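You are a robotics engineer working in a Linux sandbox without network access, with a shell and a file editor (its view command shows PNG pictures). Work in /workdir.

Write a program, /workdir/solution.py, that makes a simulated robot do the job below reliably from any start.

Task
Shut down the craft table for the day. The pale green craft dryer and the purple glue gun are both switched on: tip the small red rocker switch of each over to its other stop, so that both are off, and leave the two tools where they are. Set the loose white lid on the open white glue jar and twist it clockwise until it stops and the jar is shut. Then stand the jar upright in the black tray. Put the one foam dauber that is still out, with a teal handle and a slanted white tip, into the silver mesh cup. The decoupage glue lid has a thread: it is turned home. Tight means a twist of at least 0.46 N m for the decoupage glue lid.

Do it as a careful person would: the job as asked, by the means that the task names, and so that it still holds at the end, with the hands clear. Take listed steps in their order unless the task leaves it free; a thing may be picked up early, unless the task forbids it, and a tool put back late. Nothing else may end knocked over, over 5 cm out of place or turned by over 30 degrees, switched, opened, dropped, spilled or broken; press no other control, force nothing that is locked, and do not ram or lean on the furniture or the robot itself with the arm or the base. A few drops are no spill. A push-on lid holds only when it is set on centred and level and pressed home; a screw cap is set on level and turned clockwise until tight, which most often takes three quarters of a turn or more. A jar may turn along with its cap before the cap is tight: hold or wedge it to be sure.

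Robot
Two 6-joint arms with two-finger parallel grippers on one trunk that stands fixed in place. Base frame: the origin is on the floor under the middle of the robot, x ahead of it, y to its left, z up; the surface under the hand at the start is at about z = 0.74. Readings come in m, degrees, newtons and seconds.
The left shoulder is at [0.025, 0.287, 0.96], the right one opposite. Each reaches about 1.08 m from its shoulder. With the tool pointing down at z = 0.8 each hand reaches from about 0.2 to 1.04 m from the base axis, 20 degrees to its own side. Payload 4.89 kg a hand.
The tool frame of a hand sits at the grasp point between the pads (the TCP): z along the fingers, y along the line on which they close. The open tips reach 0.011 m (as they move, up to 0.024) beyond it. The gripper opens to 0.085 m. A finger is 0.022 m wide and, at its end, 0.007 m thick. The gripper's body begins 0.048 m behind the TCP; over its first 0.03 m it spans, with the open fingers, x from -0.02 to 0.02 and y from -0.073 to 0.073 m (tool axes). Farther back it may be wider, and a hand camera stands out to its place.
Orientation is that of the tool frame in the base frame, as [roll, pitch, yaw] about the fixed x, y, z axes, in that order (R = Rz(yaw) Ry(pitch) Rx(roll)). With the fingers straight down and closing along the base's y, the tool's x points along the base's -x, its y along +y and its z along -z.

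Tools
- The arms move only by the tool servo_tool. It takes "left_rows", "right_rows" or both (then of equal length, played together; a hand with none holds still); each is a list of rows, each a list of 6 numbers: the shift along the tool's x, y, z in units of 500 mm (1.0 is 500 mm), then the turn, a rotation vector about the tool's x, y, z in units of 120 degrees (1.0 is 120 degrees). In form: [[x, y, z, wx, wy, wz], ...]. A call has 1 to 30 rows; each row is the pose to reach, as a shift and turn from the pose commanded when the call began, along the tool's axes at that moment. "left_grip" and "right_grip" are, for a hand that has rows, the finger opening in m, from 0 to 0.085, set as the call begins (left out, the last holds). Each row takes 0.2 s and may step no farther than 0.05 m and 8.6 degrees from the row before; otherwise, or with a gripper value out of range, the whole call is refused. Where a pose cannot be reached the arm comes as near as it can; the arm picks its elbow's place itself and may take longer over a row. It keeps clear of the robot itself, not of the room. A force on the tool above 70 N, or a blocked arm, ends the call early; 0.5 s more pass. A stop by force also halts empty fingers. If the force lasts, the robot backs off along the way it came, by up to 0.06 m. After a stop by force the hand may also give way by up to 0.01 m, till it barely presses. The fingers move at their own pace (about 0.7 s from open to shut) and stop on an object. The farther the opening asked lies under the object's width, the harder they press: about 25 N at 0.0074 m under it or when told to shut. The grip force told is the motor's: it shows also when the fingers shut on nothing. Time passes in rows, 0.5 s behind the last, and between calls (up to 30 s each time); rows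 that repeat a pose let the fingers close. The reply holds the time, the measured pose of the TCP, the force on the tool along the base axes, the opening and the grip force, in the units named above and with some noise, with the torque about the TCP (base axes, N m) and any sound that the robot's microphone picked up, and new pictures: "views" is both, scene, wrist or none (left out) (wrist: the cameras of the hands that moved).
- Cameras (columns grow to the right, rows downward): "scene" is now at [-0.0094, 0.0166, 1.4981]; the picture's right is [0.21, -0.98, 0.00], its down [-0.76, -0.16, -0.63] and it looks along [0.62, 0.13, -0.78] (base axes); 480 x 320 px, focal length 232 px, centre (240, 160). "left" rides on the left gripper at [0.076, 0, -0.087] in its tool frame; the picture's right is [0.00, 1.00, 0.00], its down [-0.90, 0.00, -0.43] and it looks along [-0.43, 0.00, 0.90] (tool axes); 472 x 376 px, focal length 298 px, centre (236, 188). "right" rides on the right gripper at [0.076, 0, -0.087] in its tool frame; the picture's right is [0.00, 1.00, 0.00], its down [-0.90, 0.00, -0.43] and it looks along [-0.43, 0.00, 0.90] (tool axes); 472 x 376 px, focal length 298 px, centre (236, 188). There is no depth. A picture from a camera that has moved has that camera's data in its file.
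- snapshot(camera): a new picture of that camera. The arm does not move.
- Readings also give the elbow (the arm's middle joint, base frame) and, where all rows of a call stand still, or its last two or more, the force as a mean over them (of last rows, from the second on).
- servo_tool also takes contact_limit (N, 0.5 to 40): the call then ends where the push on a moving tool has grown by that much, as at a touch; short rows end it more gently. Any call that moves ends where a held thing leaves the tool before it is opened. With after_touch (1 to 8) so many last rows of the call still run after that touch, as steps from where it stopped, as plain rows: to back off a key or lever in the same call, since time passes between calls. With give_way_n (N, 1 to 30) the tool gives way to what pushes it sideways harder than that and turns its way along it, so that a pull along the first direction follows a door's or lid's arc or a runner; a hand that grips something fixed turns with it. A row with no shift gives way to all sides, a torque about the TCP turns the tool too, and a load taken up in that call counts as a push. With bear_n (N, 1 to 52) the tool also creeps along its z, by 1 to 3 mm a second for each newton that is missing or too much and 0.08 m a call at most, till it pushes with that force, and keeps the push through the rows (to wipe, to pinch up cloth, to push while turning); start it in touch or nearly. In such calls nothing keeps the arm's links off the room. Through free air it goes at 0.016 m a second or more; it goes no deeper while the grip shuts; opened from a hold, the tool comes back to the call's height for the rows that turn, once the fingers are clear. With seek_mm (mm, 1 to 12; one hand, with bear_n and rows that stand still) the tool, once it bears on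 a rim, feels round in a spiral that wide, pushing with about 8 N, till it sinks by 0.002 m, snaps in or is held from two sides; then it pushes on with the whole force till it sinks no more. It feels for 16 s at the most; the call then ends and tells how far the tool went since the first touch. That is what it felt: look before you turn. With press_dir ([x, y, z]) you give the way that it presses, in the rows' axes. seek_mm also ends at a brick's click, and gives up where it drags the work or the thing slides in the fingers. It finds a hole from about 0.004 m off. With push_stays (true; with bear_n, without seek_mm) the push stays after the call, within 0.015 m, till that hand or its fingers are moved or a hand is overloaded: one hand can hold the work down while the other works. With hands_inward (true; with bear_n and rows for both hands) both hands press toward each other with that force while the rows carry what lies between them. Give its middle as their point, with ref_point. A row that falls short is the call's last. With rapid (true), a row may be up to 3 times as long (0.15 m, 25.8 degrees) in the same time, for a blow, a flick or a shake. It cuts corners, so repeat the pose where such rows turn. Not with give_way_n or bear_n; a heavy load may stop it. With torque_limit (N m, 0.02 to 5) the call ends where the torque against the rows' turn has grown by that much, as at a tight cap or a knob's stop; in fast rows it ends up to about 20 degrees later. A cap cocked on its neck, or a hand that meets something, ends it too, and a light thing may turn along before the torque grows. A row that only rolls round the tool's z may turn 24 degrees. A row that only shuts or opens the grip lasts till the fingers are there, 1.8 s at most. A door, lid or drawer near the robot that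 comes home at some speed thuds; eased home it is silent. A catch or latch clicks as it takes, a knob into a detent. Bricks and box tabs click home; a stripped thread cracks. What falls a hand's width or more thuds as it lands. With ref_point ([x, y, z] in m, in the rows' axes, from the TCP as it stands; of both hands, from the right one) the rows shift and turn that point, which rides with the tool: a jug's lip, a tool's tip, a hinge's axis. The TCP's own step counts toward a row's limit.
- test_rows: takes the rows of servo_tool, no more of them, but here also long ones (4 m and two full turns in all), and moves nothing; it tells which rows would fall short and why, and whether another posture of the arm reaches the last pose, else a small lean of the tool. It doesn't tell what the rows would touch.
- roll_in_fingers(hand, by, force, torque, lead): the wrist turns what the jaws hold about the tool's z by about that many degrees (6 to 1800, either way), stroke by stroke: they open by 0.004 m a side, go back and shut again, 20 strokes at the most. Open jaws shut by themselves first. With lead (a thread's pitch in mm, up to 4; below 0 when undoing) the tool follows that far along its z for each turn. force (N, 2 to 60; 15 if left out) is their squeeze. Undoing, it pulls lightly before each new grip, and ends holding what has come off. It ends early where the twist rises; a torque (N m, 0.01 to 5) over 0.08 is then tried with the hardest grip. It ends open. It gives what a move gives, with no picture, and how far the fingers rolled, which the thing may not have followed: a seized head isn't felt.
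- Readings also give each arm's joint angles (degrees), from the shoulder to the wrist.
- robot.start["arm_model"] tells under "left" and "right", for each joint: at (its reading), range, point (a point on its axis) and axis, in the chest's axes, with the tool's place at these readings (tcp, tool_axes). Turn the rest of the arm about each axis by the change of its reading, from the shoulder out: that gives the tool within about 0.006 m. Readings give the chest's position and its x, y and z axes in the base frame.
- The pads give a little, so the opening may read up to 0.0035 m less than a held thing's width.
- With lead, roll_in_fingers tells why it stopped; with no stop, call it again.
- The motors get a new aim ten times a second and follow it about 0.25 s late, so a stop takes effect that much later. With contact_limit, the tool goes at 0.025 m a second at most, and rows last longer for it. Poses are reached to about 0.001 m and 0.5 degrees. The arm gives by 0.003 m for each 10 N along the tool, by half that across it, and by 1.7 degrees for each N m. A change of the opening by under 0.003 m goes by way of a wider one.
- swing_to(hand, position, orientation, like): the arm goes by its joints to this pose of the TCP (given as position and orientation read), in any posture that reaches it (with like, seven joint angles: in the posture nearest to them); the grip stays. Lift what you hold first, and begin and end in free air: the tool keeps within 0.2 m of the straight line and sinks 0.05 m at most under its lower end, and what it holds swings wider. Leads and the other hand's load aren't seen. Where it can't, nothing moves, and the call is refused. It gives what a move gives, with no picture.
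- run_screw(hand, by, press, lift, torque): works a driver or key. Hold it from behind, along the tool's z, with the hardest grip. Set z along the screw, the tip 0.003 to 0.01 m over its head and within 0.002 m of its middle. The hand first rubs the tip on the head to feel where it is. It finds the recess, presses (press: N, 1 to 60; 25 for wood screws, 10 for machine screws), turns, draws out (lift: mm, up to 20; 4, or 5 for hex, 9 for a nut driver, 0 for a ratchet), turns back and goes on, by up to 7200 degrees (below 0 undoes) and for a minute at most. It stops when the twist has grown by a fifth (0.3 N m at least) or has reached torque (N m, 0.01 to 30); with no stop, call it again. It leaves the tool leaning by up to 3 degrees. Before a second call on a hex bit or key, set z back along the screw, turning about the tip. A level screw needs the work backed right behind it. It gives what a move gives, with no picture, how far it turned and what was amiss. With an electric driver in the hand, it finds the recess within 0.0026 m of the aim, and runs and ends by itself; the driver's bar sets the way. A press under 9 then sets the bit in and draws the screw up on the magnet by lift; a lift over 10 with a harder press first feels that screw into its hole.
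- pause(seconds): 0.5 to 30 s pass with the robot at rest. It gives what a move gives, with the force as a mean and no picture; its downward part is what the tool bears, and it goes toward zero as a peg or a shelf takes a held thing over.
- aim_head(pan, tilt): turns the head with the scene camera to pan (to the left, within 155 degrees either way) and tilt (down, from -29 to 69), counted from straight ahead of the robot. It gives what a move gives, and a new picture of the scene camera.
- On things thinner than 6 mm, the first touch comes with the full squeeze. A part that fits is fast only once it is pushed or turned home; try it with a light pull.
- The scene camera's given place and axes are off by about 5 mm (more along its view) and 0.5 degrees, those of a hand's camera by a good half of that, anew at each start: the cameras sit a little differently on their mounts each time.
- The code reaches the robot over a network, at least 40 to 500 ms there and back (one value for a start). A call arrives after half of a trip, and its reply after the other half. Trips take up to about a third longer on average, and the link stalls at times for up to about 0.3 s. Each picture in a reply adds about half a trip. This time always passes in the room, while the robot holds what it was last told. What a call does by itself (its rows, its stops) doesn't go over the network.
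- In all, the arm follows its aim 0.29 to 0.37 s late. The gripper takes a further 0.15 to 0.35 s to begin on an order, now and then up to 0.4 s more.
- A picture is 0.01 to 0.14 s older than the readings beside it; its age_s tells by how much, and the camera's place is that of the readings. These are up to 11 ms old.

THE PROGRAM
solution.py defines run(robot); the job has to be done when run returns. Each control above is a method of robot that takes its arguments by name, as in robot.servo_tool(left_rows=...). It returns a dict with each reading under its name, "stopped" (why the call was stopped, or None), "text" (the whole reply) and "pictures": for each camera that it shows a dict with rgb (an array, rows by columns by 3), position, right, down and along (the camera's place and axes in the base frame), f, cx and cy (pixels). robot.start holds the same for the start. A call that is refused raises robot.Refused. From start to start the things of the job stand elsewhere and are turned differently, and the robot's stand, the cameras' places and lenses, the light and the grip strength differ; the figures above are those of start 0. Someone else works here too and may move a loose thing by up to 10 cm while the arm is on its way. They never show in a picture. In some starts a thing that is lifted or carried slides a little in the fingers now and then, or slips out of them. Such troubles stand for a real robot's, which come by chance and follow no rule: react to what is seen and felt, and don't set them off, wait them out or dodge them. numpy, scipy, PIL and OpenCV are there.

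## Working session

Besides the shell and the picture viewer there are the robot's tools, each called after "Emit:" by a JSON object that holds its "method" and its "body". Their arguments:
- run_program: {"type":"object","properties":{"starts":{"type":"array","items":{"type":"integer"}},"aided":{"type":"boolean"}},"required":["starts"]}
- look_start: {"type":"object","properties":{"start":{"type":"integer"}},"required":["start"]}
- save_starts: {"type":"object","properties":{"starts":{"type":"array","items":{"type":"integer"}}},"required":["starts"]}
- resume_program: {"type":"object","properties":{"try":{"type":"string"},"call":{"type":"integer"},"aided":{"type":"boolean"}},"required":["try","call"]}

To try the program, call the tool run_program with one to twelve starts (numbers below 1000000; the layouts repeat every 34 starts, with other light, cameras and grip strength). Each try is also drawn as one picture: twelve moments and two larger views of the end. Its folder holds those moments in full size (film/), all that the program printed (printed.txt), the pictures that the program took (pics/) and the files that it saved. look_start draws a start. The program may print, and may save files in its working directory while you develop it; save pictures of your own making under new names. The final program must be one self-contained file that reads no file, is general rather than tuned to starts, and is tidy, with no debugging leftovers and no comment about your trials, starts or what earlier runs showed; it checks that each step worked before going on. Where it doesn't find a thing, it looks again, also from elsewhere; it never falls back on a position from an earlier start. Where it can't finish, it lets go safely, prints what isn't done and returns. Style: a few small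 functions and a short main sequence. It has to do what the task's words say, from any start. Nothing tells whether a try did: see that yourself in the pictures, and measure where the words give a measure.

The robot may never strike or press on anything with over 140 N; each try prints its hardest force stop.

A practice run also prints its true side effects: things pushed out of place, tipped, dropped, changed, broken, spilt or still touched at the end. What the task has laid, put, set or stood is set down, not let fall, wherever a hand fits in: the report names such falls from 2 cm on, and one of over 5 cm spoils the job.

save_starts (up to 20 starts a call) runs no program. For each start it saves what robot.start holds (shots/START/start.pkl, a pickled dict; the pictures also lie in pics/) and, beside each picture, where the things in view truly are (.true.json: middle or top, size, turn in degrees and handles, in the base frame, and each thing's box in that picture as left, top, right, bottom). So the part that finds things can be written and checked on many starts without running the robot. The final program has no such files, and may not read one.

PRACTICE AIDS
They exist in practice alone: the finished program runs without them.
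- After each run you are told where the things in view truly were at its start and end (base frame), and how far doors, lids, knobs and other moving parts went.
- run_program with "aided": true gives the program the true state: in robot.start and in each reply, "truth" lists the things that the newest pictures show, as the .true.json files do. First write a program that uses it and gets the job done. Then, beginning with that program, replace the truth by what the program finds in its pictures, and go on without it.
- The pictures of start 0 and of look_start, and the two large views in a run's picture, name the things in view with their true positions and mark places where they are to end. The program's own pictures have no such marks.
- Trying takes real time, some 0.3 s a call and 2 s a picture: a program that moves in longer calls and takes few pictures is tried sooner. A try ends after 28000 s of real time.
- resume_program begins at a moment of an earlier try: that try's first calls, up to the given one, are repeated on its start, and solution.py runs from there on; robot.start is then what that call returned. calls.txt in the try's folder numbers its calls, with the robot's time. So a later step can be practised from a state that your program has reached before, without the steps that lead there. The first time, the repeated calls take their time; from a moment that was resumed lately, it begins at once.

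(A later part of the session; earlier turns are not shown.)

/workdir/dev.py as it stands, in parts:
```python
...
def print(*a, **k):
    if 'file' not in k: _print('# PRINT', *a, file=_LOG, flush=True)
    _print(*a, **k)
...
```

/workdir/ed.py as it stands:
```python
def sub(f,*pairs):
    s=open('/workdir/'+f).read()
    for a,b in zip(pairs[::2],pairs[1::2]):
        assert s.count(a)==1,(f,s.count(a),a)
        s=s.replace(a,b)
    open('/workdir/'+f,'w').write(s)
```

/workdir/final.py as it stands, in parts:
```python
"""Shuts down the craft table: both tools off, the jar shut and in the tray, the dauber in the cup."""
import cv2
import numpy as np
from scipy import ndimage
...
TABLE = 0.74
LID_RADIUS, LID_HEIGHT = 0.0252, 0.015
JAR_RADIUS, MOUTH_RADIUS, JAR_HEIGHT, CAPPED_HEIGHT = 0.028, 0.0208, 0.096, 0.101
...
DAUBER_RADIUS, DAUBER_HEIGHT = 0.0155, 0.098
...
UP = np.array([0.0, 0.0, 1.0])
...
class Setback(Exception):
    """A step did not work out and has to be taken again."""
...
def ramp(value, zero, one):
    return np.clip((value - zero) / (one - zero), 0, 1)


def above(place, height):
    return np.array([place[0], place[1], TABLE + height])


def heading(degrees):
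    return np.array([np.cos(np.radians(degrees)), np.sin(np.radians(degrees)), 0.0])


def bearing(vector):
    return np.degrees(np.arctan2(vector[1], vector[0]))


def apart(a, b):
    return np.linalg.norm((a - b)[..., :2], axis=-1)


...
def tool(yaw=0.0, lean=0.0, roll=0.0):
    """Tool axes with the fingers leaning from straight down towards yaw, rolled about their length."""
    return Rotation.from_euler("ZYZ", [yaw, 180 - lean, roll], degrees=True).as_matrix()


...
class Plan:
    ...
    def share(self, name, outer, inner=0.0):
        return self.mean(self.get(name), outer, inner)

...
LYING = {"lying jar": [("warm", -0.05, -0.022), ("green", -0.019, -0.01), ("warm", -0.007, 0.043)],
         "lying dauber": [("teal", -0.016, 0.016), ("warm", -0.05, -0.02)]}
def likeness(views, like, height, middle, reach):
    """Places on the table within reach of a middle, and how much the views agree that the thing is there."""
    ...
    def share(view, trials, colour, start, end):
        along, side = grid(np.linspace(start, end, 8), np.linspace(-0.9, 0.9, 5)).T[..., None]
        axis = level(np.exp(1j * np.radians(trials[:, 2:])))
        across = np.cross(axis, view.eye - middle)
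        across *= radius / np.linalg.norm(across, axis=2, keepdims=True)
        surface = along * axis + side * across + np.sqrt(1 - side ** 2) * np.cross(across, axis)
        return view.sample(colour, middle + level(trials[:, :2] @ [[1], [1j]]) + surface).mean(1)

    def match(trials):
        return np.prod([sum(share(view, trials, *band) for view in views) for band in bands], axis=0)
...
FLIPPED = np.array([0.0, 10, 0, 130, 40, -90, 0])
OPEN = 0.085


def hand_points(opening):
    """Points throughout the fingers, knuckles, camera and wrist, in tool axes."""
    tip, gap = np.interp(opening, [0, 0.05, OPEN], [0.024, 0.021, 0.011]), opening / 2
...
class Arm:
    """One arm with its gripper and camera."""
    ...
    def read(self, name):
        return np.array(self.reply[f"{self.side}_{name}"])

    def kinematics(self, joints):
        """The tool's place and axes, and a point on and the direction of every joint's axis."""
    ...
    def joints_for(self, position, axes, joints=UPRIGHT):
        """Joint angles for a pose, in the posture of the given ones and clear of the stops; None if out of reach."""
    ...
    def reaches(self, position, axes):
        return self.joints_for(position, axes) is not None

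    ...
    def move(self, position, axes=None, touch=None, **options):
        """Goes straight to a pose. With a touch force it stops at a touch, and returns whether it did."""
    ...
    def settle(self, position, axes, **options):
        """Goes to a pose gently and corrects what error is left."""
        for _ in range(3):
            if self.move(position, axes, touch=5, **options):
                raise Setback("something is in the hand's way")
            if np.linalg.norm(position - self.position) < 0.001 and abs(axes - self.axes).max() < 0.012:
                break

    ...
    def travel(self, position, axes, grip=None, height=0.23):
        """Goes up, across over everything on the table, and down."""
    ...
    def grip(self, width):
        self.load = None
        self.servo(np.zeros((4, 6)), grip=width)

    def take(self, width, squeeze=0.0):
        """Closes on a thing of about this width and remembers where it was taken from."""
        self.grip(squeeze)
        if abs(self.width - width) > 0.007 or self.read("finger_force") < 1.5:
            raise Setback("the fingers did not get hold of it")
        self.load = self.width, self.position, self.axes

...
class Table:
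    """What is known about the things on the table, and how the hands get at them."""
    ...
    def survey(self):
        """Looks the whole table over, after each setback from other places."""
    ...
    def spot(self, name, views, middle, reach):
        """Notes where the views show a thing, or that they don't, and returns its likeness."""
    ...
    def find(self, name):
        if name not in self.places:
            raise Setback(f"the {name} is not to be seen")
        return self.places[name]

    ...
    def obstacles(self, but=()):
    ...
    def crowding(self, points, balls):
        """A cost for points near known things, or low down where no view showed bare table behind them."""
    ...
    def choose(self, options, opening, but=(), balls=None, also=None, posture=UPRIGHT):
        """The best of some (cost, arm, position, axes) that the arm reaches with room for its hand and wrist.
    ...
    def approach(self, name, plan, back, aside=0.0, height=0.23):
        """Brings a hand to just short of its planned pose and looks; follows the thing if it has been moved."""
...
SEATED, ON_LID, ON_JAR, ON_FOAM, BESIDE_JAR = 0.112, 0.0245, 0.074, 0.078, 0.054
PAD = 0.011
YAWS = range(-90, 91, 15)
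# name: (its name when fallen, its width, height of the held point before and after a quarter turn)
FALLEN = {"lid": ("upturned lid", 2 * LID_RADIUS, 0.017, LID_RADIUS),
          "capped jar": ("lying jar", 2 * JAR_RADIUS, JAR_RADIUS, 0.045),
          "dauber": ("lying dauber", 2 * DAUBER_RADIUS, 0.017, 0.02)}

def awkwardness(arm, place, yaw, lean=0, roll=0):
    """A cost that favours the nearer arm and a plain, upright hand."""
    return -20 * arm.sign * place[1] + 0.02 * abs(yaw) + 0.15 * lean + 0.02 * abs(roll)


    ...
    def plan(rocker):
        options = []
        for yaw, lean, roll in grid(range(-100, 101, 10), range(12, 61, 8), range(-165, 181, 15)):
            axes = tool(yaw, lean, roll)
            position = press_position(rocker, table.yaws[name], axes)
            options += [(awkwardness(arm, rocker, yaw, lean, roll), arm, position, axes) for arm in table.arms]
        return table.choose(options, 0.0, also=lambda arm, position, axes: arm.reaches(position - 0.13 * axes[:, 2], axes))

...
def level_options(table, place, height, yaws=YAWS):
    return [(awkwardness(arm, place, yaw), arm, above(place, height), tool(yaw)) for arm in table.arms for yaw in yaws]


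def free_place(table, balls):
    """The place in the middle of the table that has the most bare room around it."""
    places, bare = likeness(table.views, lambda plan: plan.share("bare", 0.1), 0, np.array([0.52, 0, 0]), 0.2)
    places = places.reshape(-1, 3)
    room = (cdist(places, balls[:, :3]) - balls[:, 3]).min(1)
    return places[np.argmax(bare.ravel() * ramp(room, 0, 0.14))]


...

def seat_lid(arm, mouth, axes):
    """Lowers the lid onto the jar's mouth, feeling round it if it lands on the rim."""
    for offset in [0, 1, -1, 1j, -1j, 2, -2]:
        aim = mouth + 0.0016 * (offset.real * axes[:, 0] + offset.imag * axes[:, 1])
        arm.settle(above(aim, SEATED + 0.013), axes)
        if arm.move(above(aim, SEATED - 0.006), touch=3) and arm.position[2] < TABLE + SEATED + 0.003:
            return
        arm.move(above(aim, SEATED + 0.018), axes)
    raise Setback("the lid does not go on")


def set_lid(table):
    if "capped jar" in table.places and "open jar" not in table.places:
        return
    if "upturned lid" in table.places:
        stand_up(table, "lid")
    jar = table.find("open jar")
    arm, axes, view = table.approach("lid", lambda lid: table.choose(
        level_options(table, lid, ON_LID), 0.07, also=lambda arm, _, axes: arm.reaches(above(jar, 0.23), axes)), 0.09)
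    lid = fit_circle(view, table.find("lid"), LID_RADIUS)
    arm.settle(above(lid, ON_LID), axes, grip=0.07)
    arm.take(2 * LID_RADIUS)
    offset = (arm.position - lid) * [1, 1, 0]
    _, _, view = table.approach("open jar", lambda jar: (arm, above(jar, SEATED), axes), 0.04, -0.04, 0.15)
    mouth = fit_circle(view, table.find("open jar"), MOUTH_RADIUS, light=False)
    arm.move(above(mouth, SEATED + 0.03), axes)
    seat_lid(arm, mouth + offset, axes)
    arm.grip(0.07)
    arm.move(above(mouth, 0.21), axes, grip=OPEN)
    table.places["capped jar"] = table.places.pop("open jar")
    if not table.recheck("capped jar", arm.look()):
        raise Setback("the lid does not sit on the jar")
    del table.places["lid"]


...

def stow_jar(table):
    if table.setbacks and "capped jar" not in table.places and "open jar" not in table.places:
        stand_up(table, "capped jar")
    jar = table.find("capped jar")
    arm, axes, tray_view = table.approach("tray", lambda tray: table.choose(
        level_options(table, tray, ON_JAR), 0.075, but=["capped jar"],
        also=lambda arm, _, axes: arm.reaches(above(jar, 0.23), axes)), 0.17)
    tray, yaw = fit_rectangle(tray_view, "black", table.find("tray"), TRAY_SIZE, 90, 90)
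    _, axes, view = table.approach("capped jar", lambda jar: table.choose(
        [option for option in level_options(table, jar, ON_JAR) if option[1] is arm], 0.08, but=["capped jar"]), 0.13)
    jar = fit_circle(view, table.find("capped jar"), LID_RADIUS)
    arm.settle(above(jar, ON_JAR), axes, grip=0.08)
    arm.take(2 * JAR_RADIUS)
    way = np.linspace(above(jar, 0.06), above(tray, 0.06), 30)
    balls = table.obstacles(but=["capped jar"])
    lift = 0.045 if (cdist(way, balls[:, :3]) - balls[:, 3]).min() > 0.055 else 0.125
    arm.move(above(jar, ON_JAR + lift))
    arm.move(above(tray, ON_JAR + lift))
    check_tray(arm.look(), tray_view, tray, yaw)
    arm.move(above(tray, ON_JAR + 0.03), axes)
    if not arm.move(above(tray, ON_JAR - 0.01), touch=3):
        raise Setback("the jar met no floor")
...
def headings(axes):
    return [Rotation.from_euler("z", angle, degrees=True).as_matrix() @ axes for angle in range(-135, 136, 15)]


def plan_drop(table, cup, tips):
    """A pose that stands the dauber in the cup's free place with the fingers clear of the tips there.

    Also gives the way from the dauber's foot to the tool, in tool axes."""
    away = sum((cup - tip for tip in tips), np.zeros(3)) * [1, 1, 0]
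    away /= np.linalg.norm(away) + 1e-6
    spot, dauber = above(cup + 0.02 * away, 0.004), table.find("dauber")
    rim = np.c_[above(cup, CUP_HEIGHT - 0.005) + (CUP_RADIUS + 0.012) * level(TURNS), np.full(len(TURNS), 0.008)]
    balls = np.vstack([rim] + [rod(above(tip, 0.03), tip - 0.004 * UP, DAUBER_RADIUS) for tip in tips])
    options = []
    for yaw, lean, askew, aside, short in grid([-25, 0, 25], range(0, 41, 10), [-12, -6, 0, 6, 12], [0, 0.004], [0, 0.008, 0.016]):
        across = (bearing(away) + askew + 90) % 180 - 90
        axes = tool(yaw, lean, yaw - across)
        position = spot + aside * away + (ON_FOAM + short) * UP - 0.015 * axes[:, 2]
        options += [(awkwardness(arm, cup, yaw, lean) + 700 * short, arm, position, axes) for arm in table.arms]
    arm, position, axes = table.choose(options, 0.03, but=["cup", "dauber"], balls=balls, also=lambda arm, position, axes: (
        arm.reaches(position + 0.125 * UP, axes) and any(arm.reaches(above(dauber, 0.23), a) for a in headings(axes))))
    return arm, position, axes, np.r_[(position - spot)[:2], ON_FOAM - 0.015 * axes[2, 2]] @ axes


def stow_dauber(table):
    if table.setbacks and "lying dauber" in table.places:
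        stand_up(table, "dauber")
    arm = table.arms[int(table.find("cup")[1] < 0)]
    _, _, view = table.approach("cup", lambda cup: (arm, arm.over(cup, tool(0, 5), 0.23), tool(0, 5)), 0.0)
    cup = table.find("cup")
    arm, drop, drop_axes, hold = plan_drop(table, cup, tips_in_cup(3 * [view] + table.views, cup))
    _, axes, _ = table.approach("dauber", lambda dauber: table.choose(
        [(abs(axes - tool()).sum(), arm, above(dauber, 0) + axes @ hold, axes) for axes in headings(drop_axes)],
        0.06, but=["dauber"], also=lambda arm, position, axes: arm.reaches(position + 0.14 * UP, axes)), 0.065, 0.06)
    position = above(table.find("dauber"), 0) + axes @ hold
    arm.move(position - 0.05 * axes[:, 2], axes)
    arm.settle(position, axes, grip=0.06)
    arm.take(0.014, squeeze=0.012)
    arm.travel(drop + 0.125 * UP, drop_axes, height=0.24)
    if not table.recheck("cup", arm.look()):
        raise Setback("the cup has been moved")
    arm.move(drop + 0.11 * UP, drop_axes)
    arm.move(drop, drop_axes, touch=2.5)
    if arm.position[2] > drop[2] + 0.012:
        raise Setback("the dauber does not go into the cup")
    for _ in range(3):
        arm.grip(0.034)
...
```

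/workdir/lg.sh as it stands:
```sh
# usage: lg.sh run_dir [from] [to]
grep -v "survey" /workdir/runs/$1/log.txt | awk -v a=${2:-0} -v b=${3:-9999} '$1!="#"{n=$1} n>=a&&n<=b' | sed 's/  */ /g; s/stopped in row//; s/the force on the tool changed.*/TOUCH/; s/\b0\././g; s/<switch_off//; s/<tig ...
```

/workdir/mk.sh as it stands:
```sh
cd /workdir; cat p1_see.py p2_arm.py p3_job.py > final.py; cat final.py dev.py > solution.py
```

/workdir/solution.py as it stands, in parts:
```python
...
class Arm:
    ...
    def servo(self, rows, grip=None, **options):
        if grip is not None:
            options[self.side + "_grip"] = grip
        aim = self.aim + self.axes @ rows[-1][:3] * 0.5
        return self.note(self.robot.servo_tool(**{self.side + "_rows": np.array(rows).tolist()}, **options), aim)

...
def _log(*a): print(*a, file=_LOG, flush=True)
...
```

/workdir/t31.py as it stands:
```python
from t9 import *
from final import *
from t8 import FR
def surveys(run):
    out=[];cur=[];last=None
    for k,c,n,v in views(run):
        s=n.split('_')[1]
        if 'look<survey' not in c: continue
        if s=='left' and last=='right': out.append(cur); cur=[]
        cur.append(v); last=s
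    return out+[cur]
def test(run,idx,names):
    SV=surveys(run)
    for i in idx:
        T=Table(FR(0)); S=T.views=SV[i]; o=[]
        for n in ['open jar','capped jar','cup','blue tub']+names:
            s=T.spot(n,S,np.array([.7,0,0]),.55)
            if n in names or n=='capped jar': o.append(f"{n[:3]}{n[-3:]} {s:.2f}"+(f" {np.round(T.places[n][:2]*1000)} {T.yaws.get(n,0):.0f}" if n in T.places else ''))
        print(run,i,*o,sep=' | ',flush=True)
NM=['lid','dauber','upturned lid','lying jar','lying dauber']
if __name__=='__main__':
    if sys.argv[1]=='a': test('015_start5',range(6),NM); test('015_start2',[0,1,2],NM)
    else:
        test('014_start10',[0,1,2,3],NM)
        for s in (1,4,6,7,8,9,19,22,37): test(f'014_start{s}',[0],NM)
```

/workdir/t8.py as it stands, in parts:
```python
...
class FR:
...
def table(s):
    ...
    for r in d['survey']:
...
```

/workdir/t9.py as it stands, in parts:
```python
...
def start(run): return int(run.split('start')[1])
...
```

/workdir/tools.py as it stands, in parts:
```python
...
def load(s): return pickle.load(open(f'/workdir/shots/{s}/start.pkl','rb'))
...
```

```bash
cd /workdir && sh lg.sh 016_start1 303 307 140; sh lg.sh 016_start3 432 450 150;  sh lg.sh 016_start7 285 301 150; cat > t33.py <<'E'
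from t31 import *
SV=surveys('016_start1'); S=SV[3]; T=Table(FR(1)); T.views=S
for n in ['dryer','gun','capped jar','cup','blue tub','dauber']: T.spot(n,S,np.array([.7,0,0]),.55)
T.places['capped jar']=above([.354,-.089],.1); print(T.places)
A=T.arms[0]; d=T.places['dauber']; drop=tool(0,10,23); hold=np.r_[(-.015*drop[:,2])[:2],ON_FOAM-.015*drop[2,2]]@drop
balls=T.obstacles(['dauber'])
for k,a in enumerate(headings(drop)):
    p=above(d,0)+a@hold; j=A.joints_for(p,a)
    links=None if j is None else A.kinematics(j)[2][3:]
    print(-135+15*k,j is not None,A.reaches(p+.14*UP,a),A.reaches(above(d,.23),a),round(T.crowding(p+hand_points(.06)@a.T,balls),1),None if j is None else round(T.crowding(np.linspace(links[:-1], links[1:], 20).reshape(-1, 3) - 0.055 * UP, balls),1))
E
timeout 500 python3 t33.py
```

```text
303 r look [ .3526 -.0886 .9812] F [ .5 -.5 .7] Tz .0 w .0801 .1 
# spot capped jar [ .3549 -.0904 .841 ] score .84
304 r move<travel<park [ .3528 -.0884 .9704] F [.2 .6 . ] Tz .0 w .0801 .1 
305 r move<travel<park [ .3619 -.4201 1.0981] F [.2 . . ] Tz .03 w .0851 .1 
306 l move<travel<approach [.8669 .2373 .9698] F [-.3 .9 .1] Tz .01 w .0856 .1 
307 l look<approach [.8667 .2376 .9701] F [-.3 . 1. ] Tz .03 w .0856 .1 
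# spot cup [.8687 .238 .843 ] score .77
# choose left [.8871 .2263 .8368] yaw/lean/roll 0 10 23 cpu 1.5
# PRINT Setback: no hand can get there
# spot dryer [ .9417 -.2283 .803 ] 8 score .73
# spot gun [ 1.0164 -.008 .754 ] -2 score .63
# spot lid None score .37
# spot open jar None score .3
# spot capped jar [ .3541 -.0909 .841 ] score .85
# spot tray [ .2698 -.0928 .748 ] score .37
# spot cup [.8692 .2384 .843 ] score .82
# spot blue tub [.9661 .1945 .78 ] score .89
# spot dauber [ .6143 -.3258 .766 ] score .6
# spot upturned lid None score .38
# spot lying jar None score .43
# spot lying dauber None score .62
432 l move<travel<approach [ .4305 -.0667 .9713] F [-.8 -.2 -.4] Tz -.04 w .0847 .0 
433 l move<travel<approach [ .4301 -.0658 .9007] F [-.4 -.2 -.4] Tz .02 w .0847 .0 
434 l look<approach [ .4302 -.0657 .9008] F [1.2 . .4] Tz .02 w .0847 .2 
# spot dauber [ .4857 -.0509 .766 ] score .5
435 l move [ .4895 -.0515 .8807] F [-.5 .5 -.2] Tz -.01 w .0847 .0 
436 l move<settle [ .489 -.05 .8322] F [ .3 -.3 .4] Tz -.01 w .0596 .1 
437 l move<settle [ .489 -.0501 .8323] F [ 1.3 -.8 .3] Tz -.03 w .0596 .0 
438 l grip<take [ .4887 -.0499 .8323] F [-.1 .4 .2] Tz -.01 w .0138 5.3 
439 l move<travel [ .4882 -.0495 .9701] F [ .3 .9 -.1] Tz .0 w .0138 5.7 
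440 l move<travel [.8386 .1769 .9775] F [ .3 -.8 .5] Tz .01 w .0138 6.2 
441 l move<travel [.8368 .175 .9627] F [.5 .1 .2] Tz .0 w .0138 6.0 
442 l look [.8367 .175 .9628] F [ .3 -1.1 -.3] Tz .0 w .0138 5.3 
# spot cup [.8187 .1901 .843 ] score .52
443 l move [.8354 .1751 .9475] F [ .2 -.6 -.6] Tz -.01 w .0138 5.5 
444 l move [.8358 .1746 .8384] F [-.5 .7 . ] Tz .0 w .0138 5.6 
445 l grip [.8358 .1746 .8384] F [-.1 -.6 .6] Tz -.01 w .0337 .1 
446 l move [.8363 .1754 .8763] F [.5 .2 .1] Tz .04 w .0337 .1 
447 l grip [.8363 .1753 .8764] F [-.8 1.3 -.7] Tz .0 w .0 20.7 
448 l move [.8361 .1737 .9621] F [ .5 -.6 -.6] Tz .02 w .0 20.7 
449 l look [.8361 .1737 .9619] F [.8 .4 .5] Tz .0 w .0 20.3 
# spot dauber None score .0
450 l move<travel<park [.836 .1744 .9695] F [. .3 .4] Tz .01 w .0 21.6 
286 l move<travel<approach [.2886 .135 .9842] F [.6 . .6] Tz -.01 w .0854 .1 
287 l look<approach [.2887 .1351 .9843] F [ .4 . -.3] Tz -.02 w .0854 .0 
# spot tray [.2893 .1268 .748 ] score .67
# fit black [.2916 .1244 .748 ] 82.0 moved [ 2.2412 -2.4354]
# choose left [.5413 .0876 .814 ] yaw/lean/roll 0 0 0 cpu .0
288 l move<travel<approach [.5406 .0864 .9693] F [-1. .3 -.3] Tz .03 w .0854 .0 
289 l move<travel<approach [.5409 .0874 .943 ] F [ .3 .2 -.3] Tz .0 w .0854 .1 
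290 l look<approach [.5408 .0873 .9431] F [.6 .8 .2] Tz .03 w .0854 .0 
# spot capped jar [.5413 .0876 .841 ] score .84
# fit grey [.5427 .0865 .841 ] .0 moved [ 1.4375 -1.099 ]
291 l move<settle [.5427 .0864 .8132] F [.6 .4 .2] Tz -.01 w .0803 .1 
292 l grip<take [.5426 .0868 .8131] F [-.4 -.4 -.9] Tz .03 w .0551 38.3 
293 l move [.5419 .0883 .8583] F [ .2 -.3 -2.4] Tz .01 w .0551 37.9 
294 l move [.2907 .1241 .8587] F [ .2 .1 -1.2] Tz -.03 w .0551 38.7 
295 l look [.2908 .1242 .8586] F [-.2 .8 -.5] Tz .01 w .0551 38.4 
296 l move [.2914 .1244 .8427] F [ .5 .1 -1.8] Tz -.01 w .0551 38.3 
297 l move [.2913 .1236 .8172] F [ .7 -1. .3] Tz .01 w .0551 38.4  9 (left hand): TOUCH
298 l grip [.2911 .1237 .8172] F [-.4 -.8 -1.2] Tz -.01 w .081 .0 
299 l move [.2916 .1244 .9783] F [-.8 -.4 .1] Tz .0 w .081 .1 
300 l look [.2917 .1244 .9782] F [-.5 . -.2] Tz -.02 w .081 .0 
# spot capped jar [.2924 .1239 .841 ] score .84
301 l move<travel<park [.2922 .1253 .9701] F [ .2 -.1 -.1] Tz .02 w .081 .1 
{'dryer': array([ 0.9, -0.2,  0.8]), 'gun': array([ 1. , -0. ,  0.8]), 'capped jar': array([ 0.4, -0.1,  0.8]), 'cup': array([0.9, 0.2, 0.8]), 'blue tub': array([1. , 0.2, 0.8]), 'dauber': array([ 0.6, -0.3,  0.8])}
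-135 False False False 6.3 None
-120 True False False 5.8 0.0
-105 True False False 4.1 0.0
-90 True False False 2.5 0.0
-75 True False False 0.4 0.0
-60 True True True 0.4 0.0
-45 True True True 2.9 0.0
-30 True False False 5.2 0.0
-15 True False False 7.2 0.0
0 True False False 7.7 0.0
15 True False False 7.7 0.0
30 False False False 7.7 None
45 False False False 7.9 None
60 False False False 7.8 None
75 False False False 6.9 None
90 False False False 5.2 None
105 False False False 2.8 None
120 False False False 2.4 None
135 False False False 3.5 None
```

```bash
cd /workdir && cat > e5.py <<'E'
from ed import sub
sub('p2_arm.py','''    def take(self, width, squeeze=0.0):
        """Closes on a thing of about this width and remembers where it was taken from."""
        self.grip(squeeze)
        if abs(self.width - width) > 0.007 or self.read("finger_force") < 1.5:
''','''    def take(self, position, axes, hold):
        """Goes to a thing, closes on it and remembers where it was taken from."""
        self.settle(position, axes, grip=hold.opening)
        self.grip(hold.squeeze)
        if abs(self.width - hold.width) > 0.007 or self.read("finger_force") < 1.5:
''','''OPEN = 0.085
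''','''OPEN = 0.085
Hold = namedtuple("Hold", "opening width squeeze")
BY_LID, BY_JAR = Hold(0.07, 2 * LID_RADIUS, 0.0), Hold(0.08, 2 * JAR_RADIUS, 0.0)
BY_HANDLE, BY_FOAM = Hold(0.055, 2 * DAUBER_RADIUS, 0.0), Hold(0.06, 0.014, 0.012)
''')
sub('p1_see.py','import cv2\n','from collections import namedtuple\n\nimport cv2\n')
s=open('p3_job.py').read()
a=s.index('def free_place'); b=s.index('def seat_lid(')
s=s[:a]+'''def free_place(table, but):
    """The place in the middle of the table that has the most bare room around it."""
    places, bare = likeness(table.views, lambda plan: plan.share("bare", 0.1), 0, np.array([0.52, 0, 0]), 0.18)
    places, balls = places.reshape(-1, 3), table.obstacles([but])
    room = (cdist(places, balls[:, :3]) - balls[:, 3]).min(1)
    return places[np.argmax(bare.ravel() * ramp(room, 0, 0.14))]


def carry(arm, start, axes, end, end_axes, hold):
    """Takes a thing by a point on its axis and sets that point down elsewhere, turning it with the hand."""
    arm.take(start - PAD * axes[:, 2], axes, hold)
    height = start[2] - TABLE + (0.07 if apart(start, end) < 0.04 else 0.15)
    end = end - PAD * end_axes[:, 2]
    arm.travel(end + 0.025 * UP, end_axes, height=height)
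    if not arm.move(end - 0.012 * UP, touch=3):
        raise Setback("it met no table")
    arm.grip(hold.opening)


def move_to_middle(table, name, height, hold):
    """Stands an upright thing on a free place that both hands can reach."""
    spot = free_place(table, name)
    arm, axes, _ = table.approach(name, lambda place: table.choose(
        level_options(table, place, height), hold.opening, but=[name]), 0.1, 0.06 * (name == "dauber"))
    arm.move(above(table.find(name), height + 0.06), axes)
    carry(arm, above(table.find(name), height - PAD), axes, above(spot, height - PAD), axes, hold)
    table.survey()


def stand_up(table, name):
    """Takes a fallen thing to a free place and tips it upright there; an upturned lid needs two quarter turns."""
    fallen, hold, low, high = FALLEN[name]
    spot = free_place(table, name)
    arm, axes, _ = table.approach(fallen, lambda place: table.choose(
        level_options(table, place, low + PAD, [table.yaws[fallen]] if fallen in LYING else YAWS), hold.opening,
        but=[name], also=lambda arm, position, axes: arm.reaches(above(position, 0.2), axes)), 0.11, -0.02)
    options = [(0.01 * abs(yaw), arm, above(spot, 0.024), tool(yaw + 180, 55, 180)) for yaw in range(-75, 76, 15)]
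    _, _, tipped = table.choose(options, OPEN, but=[name])
    yaw = bearing(-tipped[:, 2])
    axes = tool(table.yaws[fallen]) if fallen in LYING else axes
    carry(arm, above(table.find(fallen), low), axes, above(spot, low), tool(yaw), hold)
    carry(arm, above(spot, low), tool(yaw, 35), above(spot, high), tipped, hold)
    if name == "lid":
        carry(arm, above(spot, high) - 0.018 * heading(yaw), tool(yaw, 35), above(spot, low), tipped, hold)
    arm.grip(OPEN)
    arm.move(above(arm.position, 0.15))
    table.survey()


'''+s[b:]
open('p3_job.py','w').write(s)
sub('p3_job.py','''# name: (its name when fallen, its width, height of the held point before and after a quarter turn)
FALLEN = {"lid": ("upturned lid", 2 * LID_RADIUS, 0.017, LID_RADIUS),
          "capped jar": ("lying jar", 2 * JAR_RADIUS, JAR_RADIUS, 0.045),
          "dauber": ("lying dauber", 2 * DAUBER_RADIUS, 0.017, 0.02)}''',
'''# name: (its name when fallen, how it is held, height of the held point before and after a quarter turn)
FALLEN = {"lid": ("upturned lid", BY_LID, 0.017, LID_RADIUS),
          "capped jar": ("lying jar", BY_JAR, JAR_RADIUS, 0.045),
          "dauber": ("lying dauber", BY_HANDLE, 0.017, 0.02)}''',
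'''    arm.settle(above(lid, ON_LID), axes, grip=0.07)
    arm.take(2 * LID_RADIUS)
''','''    arm.take(above(lid, ON_LID), axes, BY_LID)
''','''    arm.settle(above(jar, ON_JAR), axes, grip=0.08)
    arm.take(2 * JAR_RADIUS)
''','''    arm.take(above(jar, ON_JAR), axes, BY_JAR)
''','''    arm.settle(position, axes, grip=0.06)
    arm.take(0.014, squeeze=0.012)
''','''    arm.take(position, axes, BY_FOAM)
''','''        stand_up(table, "capped jar")
''','''        stand_up(table, "capped jar")
    if table.setbacks and at_tray(table, table.find("capped jar")):
        move_to_middle(table, "capped jar", ON_JAR, BY_JAR)
''','''def stow_jar(''','''def at_tray(table, place):
    return likeness(table.views, lambda plan: plan.share("black", 0.045, 0.03), 0.005, place, 0.004)[1].max() > 0.2


def stow_jar(''','def plan_drop(table, cup, tips):','def plan_drop(table, arm, cup, tips):',
'''    spot, dauber = above(cup + 0.02 * away, 0.004), table.find("dauber")
''','''    spot = above(cup + 0.02 * away, 0.004)
''','''        options += [(awkwardness(arm, cup, yaw, lean) + 700 * short, arm, position, axes) for arm in table.arms]
    arm, position, axes = table.choose(options, 0.03, but=["cup", "dauber"], balls=balls, also=lambda arm, position, axes: (
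        arm.reaches(position + 0.125 * UP, axes) and any(arm.reaches(above(dauber, 0.23), a) for a in headings(axes))))
    return arm, position, axes, np.r_''','''        options.append((awkwardness(arm, cup, yaw, lean) + 700 * short, arm, position, axes))
    _, position, axes = table.choose(options, 0.03, but=["cup", "dauber"], balls=balls,
                                     also=lambda arm, position, axes: arm.reaches(position + 0.125 * UP, axes))
    return position, axes, np.r_''',
'''    _, _, view = table.approach("cup"''','''    if not arm.reaches(above(table.find("dauber"), 0.3), tool()):
        move_to_middle(table, "dauber", ON_FOAM + 0.01, BY_FOAM)
    _, _, view = table.approach("cup"''',
'arm, drop, drop_axes, hold = plan_drop(table, cup,','drop, drop_axes, offset = plan_drop(table, arm, cup,',
'axes @ hold, axes) for axes','axes @ offset, axes) for axes','0) + axes @ hold\n','0) + axes @ offset\n',
'arm.reaches(position + 0.14 * UP, axes)), 0.065','arm.reaches(position + 0.12 * UP, axes)), 0.065')
E
python3 e5.py; sh mk.sh; cat > t34.py <<'E'
from final import *
from t8 import FR
A=Arm(FR(0),'left')
for x in (.4,.5,.6,.7,.8):
    print(x,[round(min([y for y in np.arange(-.6,.3,.01) if A.reaches(above([x,y],h),tool())]),2) for h in (.09,.21,.24,.27,.3)])
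import glob,re
for f in sorted(glob.glob('runs/01[0-46]*/log.txt')):
    last={};n=0;dirty=0
    for l in open(f):
        if l[0]!='#': n=l.split()[0]
        if 'PRINT' in l or 'stand_up' in l: last={}
        m=re.match(r'# spot ([a-z ]+) \[(.*)\]',l)
        if m:
            p=np.array(m[2].split(),float)
            if m[1] in last and apart(p,last[m[1]])>.011 and not (m[1]=='capped jar' and p[0]<.42): print(f[5:-8],n,m[1],np.round((p-last[m[1]])[:2]*1000),l.split()[-1])
            last[m[1]]=p
E
python3 t34.py
```

```text
0.4 [np.float64(-0.42), np.float64(-0.4), np.float64(-0.39), np.float64(-0.37), np.float64(-0.36)]
0.5 [np.float64(-0.38), np.float64(-0.35), np.float64(-0.34), np.float64(-0.32), np.float64(-0.31)]
0.6 [np.float64(-0.31), np.float64(-0.28), np.float64(-0.27), np.float64(-0.26), np.float64(-0.24)]
0.7 [np.float64(-0.23), np.float64(-0.19), np.float64(-0.18), np.float64(-0.16), np.float64(-0.14)]
0.8 [np.float64(-0.11), np.float64(-0.07), np.float64(-0.05), np.float64(-0.03), np.float64(-0.01)]
010_start0 146 tray [ 36. -11.] 0.62
011_start10 72 capped jar [  89. -317.] 0.84
011_start5 189 dauber [ -2. -12.] 0.8
011_start5 202 dauber [380. 580.] 0.14
014_start1 174 tray [26.  2.] 0.56
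014_start1 176 tray [20. -1.] 0.62
014_start1 261 tray [23.  3.] 0.58
014_start1 263 tray [19. -1.] 0.62
014_start1 366 dauber [329. 552.] 0.11
014_start1 441 dauber [ 9. 20.] 0.21
014_start19 144 capped jar [-162.   32.] 0.84
014_start7 168 dauber [263. 272.] 0.09
014_start8 133 tray [11. -2.] 0.61
```

```bash
cd /workdir && cat > e6.py <<'E'
from ed import sub
sub('p3_job.py','''    _, position, axes = table.choose(options, 0.03, but=["cup", "dauber"], balls=balls,
                                     also=lambda arm, position, axes: arm.reaches(position + 0.125 * UP, axes))
''','''
    def gets_there(arm, position, axes):
        fetch = above(table.find("dauber"), 0.23)
        return arm.reaches(position + 0.125 * UP, axes) and any(arm.reaches(fetch, turned) for turned in headings(axes))
    _, position, axes = table.choose(options, 0.03, but=["cup", "dauber"], balls=balls, also=gets_there)
''','''above(table.find("dauber"), 0.3), tool()):''','''above(table.find("dauber"), 0.25), tool(-45 * arm.sign, 10)):''')
E
python3 e6.py; sh mk.sh; cat > d3.py <<'E'


# ---- practice only: lets the jar fall once, on the table or into the tray
_move = Arm.move; _cnt = [0]
def _move2(self, position, axes=None, touch=None, **o):
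    import sys
    r = _move(self, position, axes, touch, **o)
    f = sys._getframe(1)
    if self.load and f.f_code.co_name == 'stow_jar':
        _cnt[0] += 1
        g = np.random.default_rng(int(self.robot.start['left_position'][0] * 1e4)); a = self.axes
        mode = 2 if self.load[1][1] < -0.2 and self.load[1][0] < 0.6 else 1
        if _cnt[0] == mode:
            if mode == 1: _move(self, self.position, Rotation.from_rotvec(np.radians(-65) * a[:, 1]).as_matrix() @ a)
            _log('# SABOTAGE', mode)
            self.servo(np.zeros((4, 6)), grip=OPEN); self.servo(np.array([[0, 0, -.04 * k, 0, 0, 0] for k in (1, 2, 3, 4)])); self.servo(np.zeros((4, 6)), grip=0.0)
            return _move(self, self.position, a)
    return r
Arm.move = _move2
E
cat d3.py >> solution.py; sed -i 's/above(table.find("dauber"), 0.25), tool(-45 \* arm.sign, 10)/above(table.find("dauber"), 0.35), tool()/' solution.py; python3 -c "import solution"; rm -f log.txt
```

```text
(no output)
```

Emit:
{"method": "run_program", "body": {"starts": [5,4,12]}}

```text
start 5: the program ran to its end; ended at 901 s after 352 calls; force stops 0; side effects: none; picture: runs/017_start5/film.png
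truly, at the start (base frame, m): craft dryer switch middle [0.896, -0.276, 0.801], turned to 10.0 degrees (shut -10.0, open 10.0); decoupage glue jar middle [0.554, -0.231, 0.788], turned -63.0 degrees; black drip tray top [0.361, -0.079, 0.743], turned 7.0 degrees; chisel foam dauber middle [0.502, -0.37, 0.76], turned 168.0 degrees; mesh pen cup middle [0.818, 0.189, 0.792], turned -90.0 degrees; chisel foam dauber head middle [0.505, -0.371, 0.803]; white o letter middle [0.714, -0.351, 0.743], turned -94.0 degrees; white h letter middle [0.71, -0.291, 0.743], turned -87.0 degrees; masking tape roll middle [0.42, 0.1, 0.746], turned -90.0 degrees; green o letter middle [0.71, -0.223, 0.743], turned -84.0 degrees; house-shaped wooden box middle [0.643, 0.161, 0.758], turned -130.0 degrees; red house plaque middle [0.639, 0.157, 0.749], turned -130.0 degrees; decoupage glue lid middle [0.61, -0.07, 0.747], turned -90.0 degrees; green h letter middle [0.714, -0.163, 0.743], turned -92.0 degrees; black drip tray middle [0.361, -0.081, 0.748], turned 7.0 degrees
truly, at the end (base frame, m): craft dryer switch middle [0.896, -0.276, 0.801], turned to -10.0 degrees (shut -10.0, open 10.0); decoupage glue jar middle [0.357, -0.079, 0.792], turned -67.0 degrees; black drip tray top [0.361, -0.079, 0.743], turned 7.0 degrees; chisel foam dauber middle [0.84, 0.178, 0.764], turned 133.0 degrees; mesh pen cup middle [0.822, 0.187, 0.792], turned -89.0 degrees; decoupage glue lid middle [0.357, -0.079, 0.836], turned -84.0 degrees
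truly, parts that move: craft dryer switch turns from -10 (shut) to 10 (open) degrees: 10 at the start, -10 to 10 on the way, -10 at the end; glue gun trigger turns from 0 (shut) to 16 (open) degrees: -0 at the start, -0 to -0 on the way, -0 at the end; glue gun switch turns from -10 (shut) to 10 (open) degrees: 10 at the start, -10 to 10 on the way, -10 at the end; glue stick in the gun slides from 0 (shut) to 48 (open) mm: 0 at the start, 0 to 0 on the way, 0 at the end
Setback: its lamp is still lit
Setback: it slipped out of the fingers
All done.

start 4: the program ran to its end; ended at 767 s after 312 calls; force stops 0; side effects: none; picture: runs/017_start4/film.png
truly, at the start (base frame, m): craft dryer switch middle [0.946, -0.226, 0.801], turned to 10.0 degrees (shut -10.0, open 10.0); glue gun switch middle [1.019, -0.005, 0.753], turned to 10.0 degrees (shut -10.0, open 10.0); decoupage glue jar middle [0.519, -0.197, 0.788], turned 22.0 degrees; black drip tray top [0.388, 0.014, 0.743], turned 96.0 degrees; chisel foam dauber middle [0.519, -0.328, 0.76], turned 87.0 degrees; mesh pen cup middle [0.868, 0.239, 0.792], turned -90.0 degrees; chisel foam dauber head middle [0.518, -0.332, 0.803]; masking tape roll middle [0.47, 0.15, 0.746], turned -90.0 degrees; house-shaped wooden box middle [0.693, 0.211, 0.758], turned -130.0 degrees; red house plaque middle [0.689, 0.207, 0.749], turned -130.0 degrees; black candle holder middle [0.788, 0.22, 0.799], turned -90.0 degrees; black drip tray middle [0.389, 0.014, 0.748], turned 96.0 degrees; decoupage glue lid middle [0.66, -0.02, 0.747], turned -90.0 degrees; round foam dauber head middle [0.852, 0.228, 0.804]
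truly, at the end (base frame, m): glue gun switch middle [1.019, -0.005, 0.753], turned to -10.0 degrees (shut -10.0, open 10.0); decoupage glue jar middle [0.389, 0.01, 0.792], turned 36.0 degrees; chisel foam dauber middle [0.891, 0.224, 0.764], turned 73.0 degrees; mesh pen cup middle [0.873, 0.236, 0.792], turned -91.0 degrees
truly, parts that move: craft dryer switch turns from -10 (shut) to 10 (open) degrees: 10 at the start, -10 to 10 on the way, -10 at the end; glue gun switch turns from -10 (shut) to 10 (open) degrees: 10 at the start, -10 to 10 on the way, -10 at the end; glue stick in the gun slides from 0 (shut) to 48 (open) mm: 0 at the start, 0 to 0 on the way, 0 at the end; glue gun trigger turns from 0 (shut) to 16 (open) degrees: -0 at the start, -0 to -0 on the way, -0 at the end
Setback: it slipped out of the fingers
Setback: the capped jar is not to be seen
All done.

start 12: the program ran to its end; ended at 754 s after 313 calls; force stops 0; side effects: none; picture: runs/017_start12/film.png
truly, at the start (base frame, m): craft dryer switch middle [0.896, -0.226, 0.801], turned to 10.0 degrees (shut -10.0, open 10.0); decoupage glue jar middle [0.498, -0.062, 0.788], turned -70.0 degrees; black drip tray top [0.324, -0.087, 0.743], turned -129.0 degrees; chisel foam dauber middle [0.54, -0.308, 0.76], turned 112.0 degrees; mesh pen cup middle [0.818, 0.239, 0.792], turned -90.0 degrees; chisel foam dauber head middle [0.541, -0.312, 0.803]; white o letter middle [0.714, -0.301, 0.743], turned -94.0 degrees; white h letter middle [0.71, -0.241, 0.743], turned -87.0 degrees; green o letter middle [0.71, -0.173, 0.743], turned -84.0 degrees; green h letter middle [0.714, -0.113, 0.743], turned -92.0 degrees; house-shaped wooden box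 middle [0.643, 0.211, 0.758], turned -130.0 degrees; red house plaque middle [0.639, 0.207, 0.749], turned -130.0 degrees; black candle holder middle [0.738, 0.22, 0.799], turned -90.0 degrees; masking tape roll middle [0.42, 0.15, 0.746], turned -90.0 degrees; decoupage glue lid middle [0.61, -0.02, 0.747], turned -90.0 degrees; round foam dauber head middle [0.802, 0.228, 0.804]
truly, at the end (base frame, m): craft dryer switch middle [0.896, -0.226, 0.801], turned to -10.0 degrees (shut -10.0, open 10.0); decoupage glue jar middle [0.319, -0.089, 0.792], turned -165.0 degrees; chisel foam dauber middle [0.837, 0.226, 0.764], turned 86.0 degrees; mesh pen cup middle [0.821, 0.238, 0.792], turned -89.0 degrees; decoupage glue lid middle [0.319, -0.089, 0.836], turned -178.0 degrees; masking tape roll middle [0.42, 0.15, 0.746], turned -90.0 degrees
truly, parts that move: craft dryer switch turns from -10 (shut) to 10 (open) degrees: 10 at the start, -10 to 10 on the way, -10 at the end; glue gun trigger turns from 0 (shut) to 16 (open) degrees: -0 at the start, -0 to -0 on the way, -0 at the end; glue gun switch turns from -10 (shut) to 10 (open) degrees: 10 at the start, -10 to 10 on the way, -10 at the end; glue stick in the gun slides from 0 (shut) to 48 (open) mm: 0 at the start, 0 to 0 on the way, 0 at the end
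Setback: it slipped out of the fingers
All done.
```

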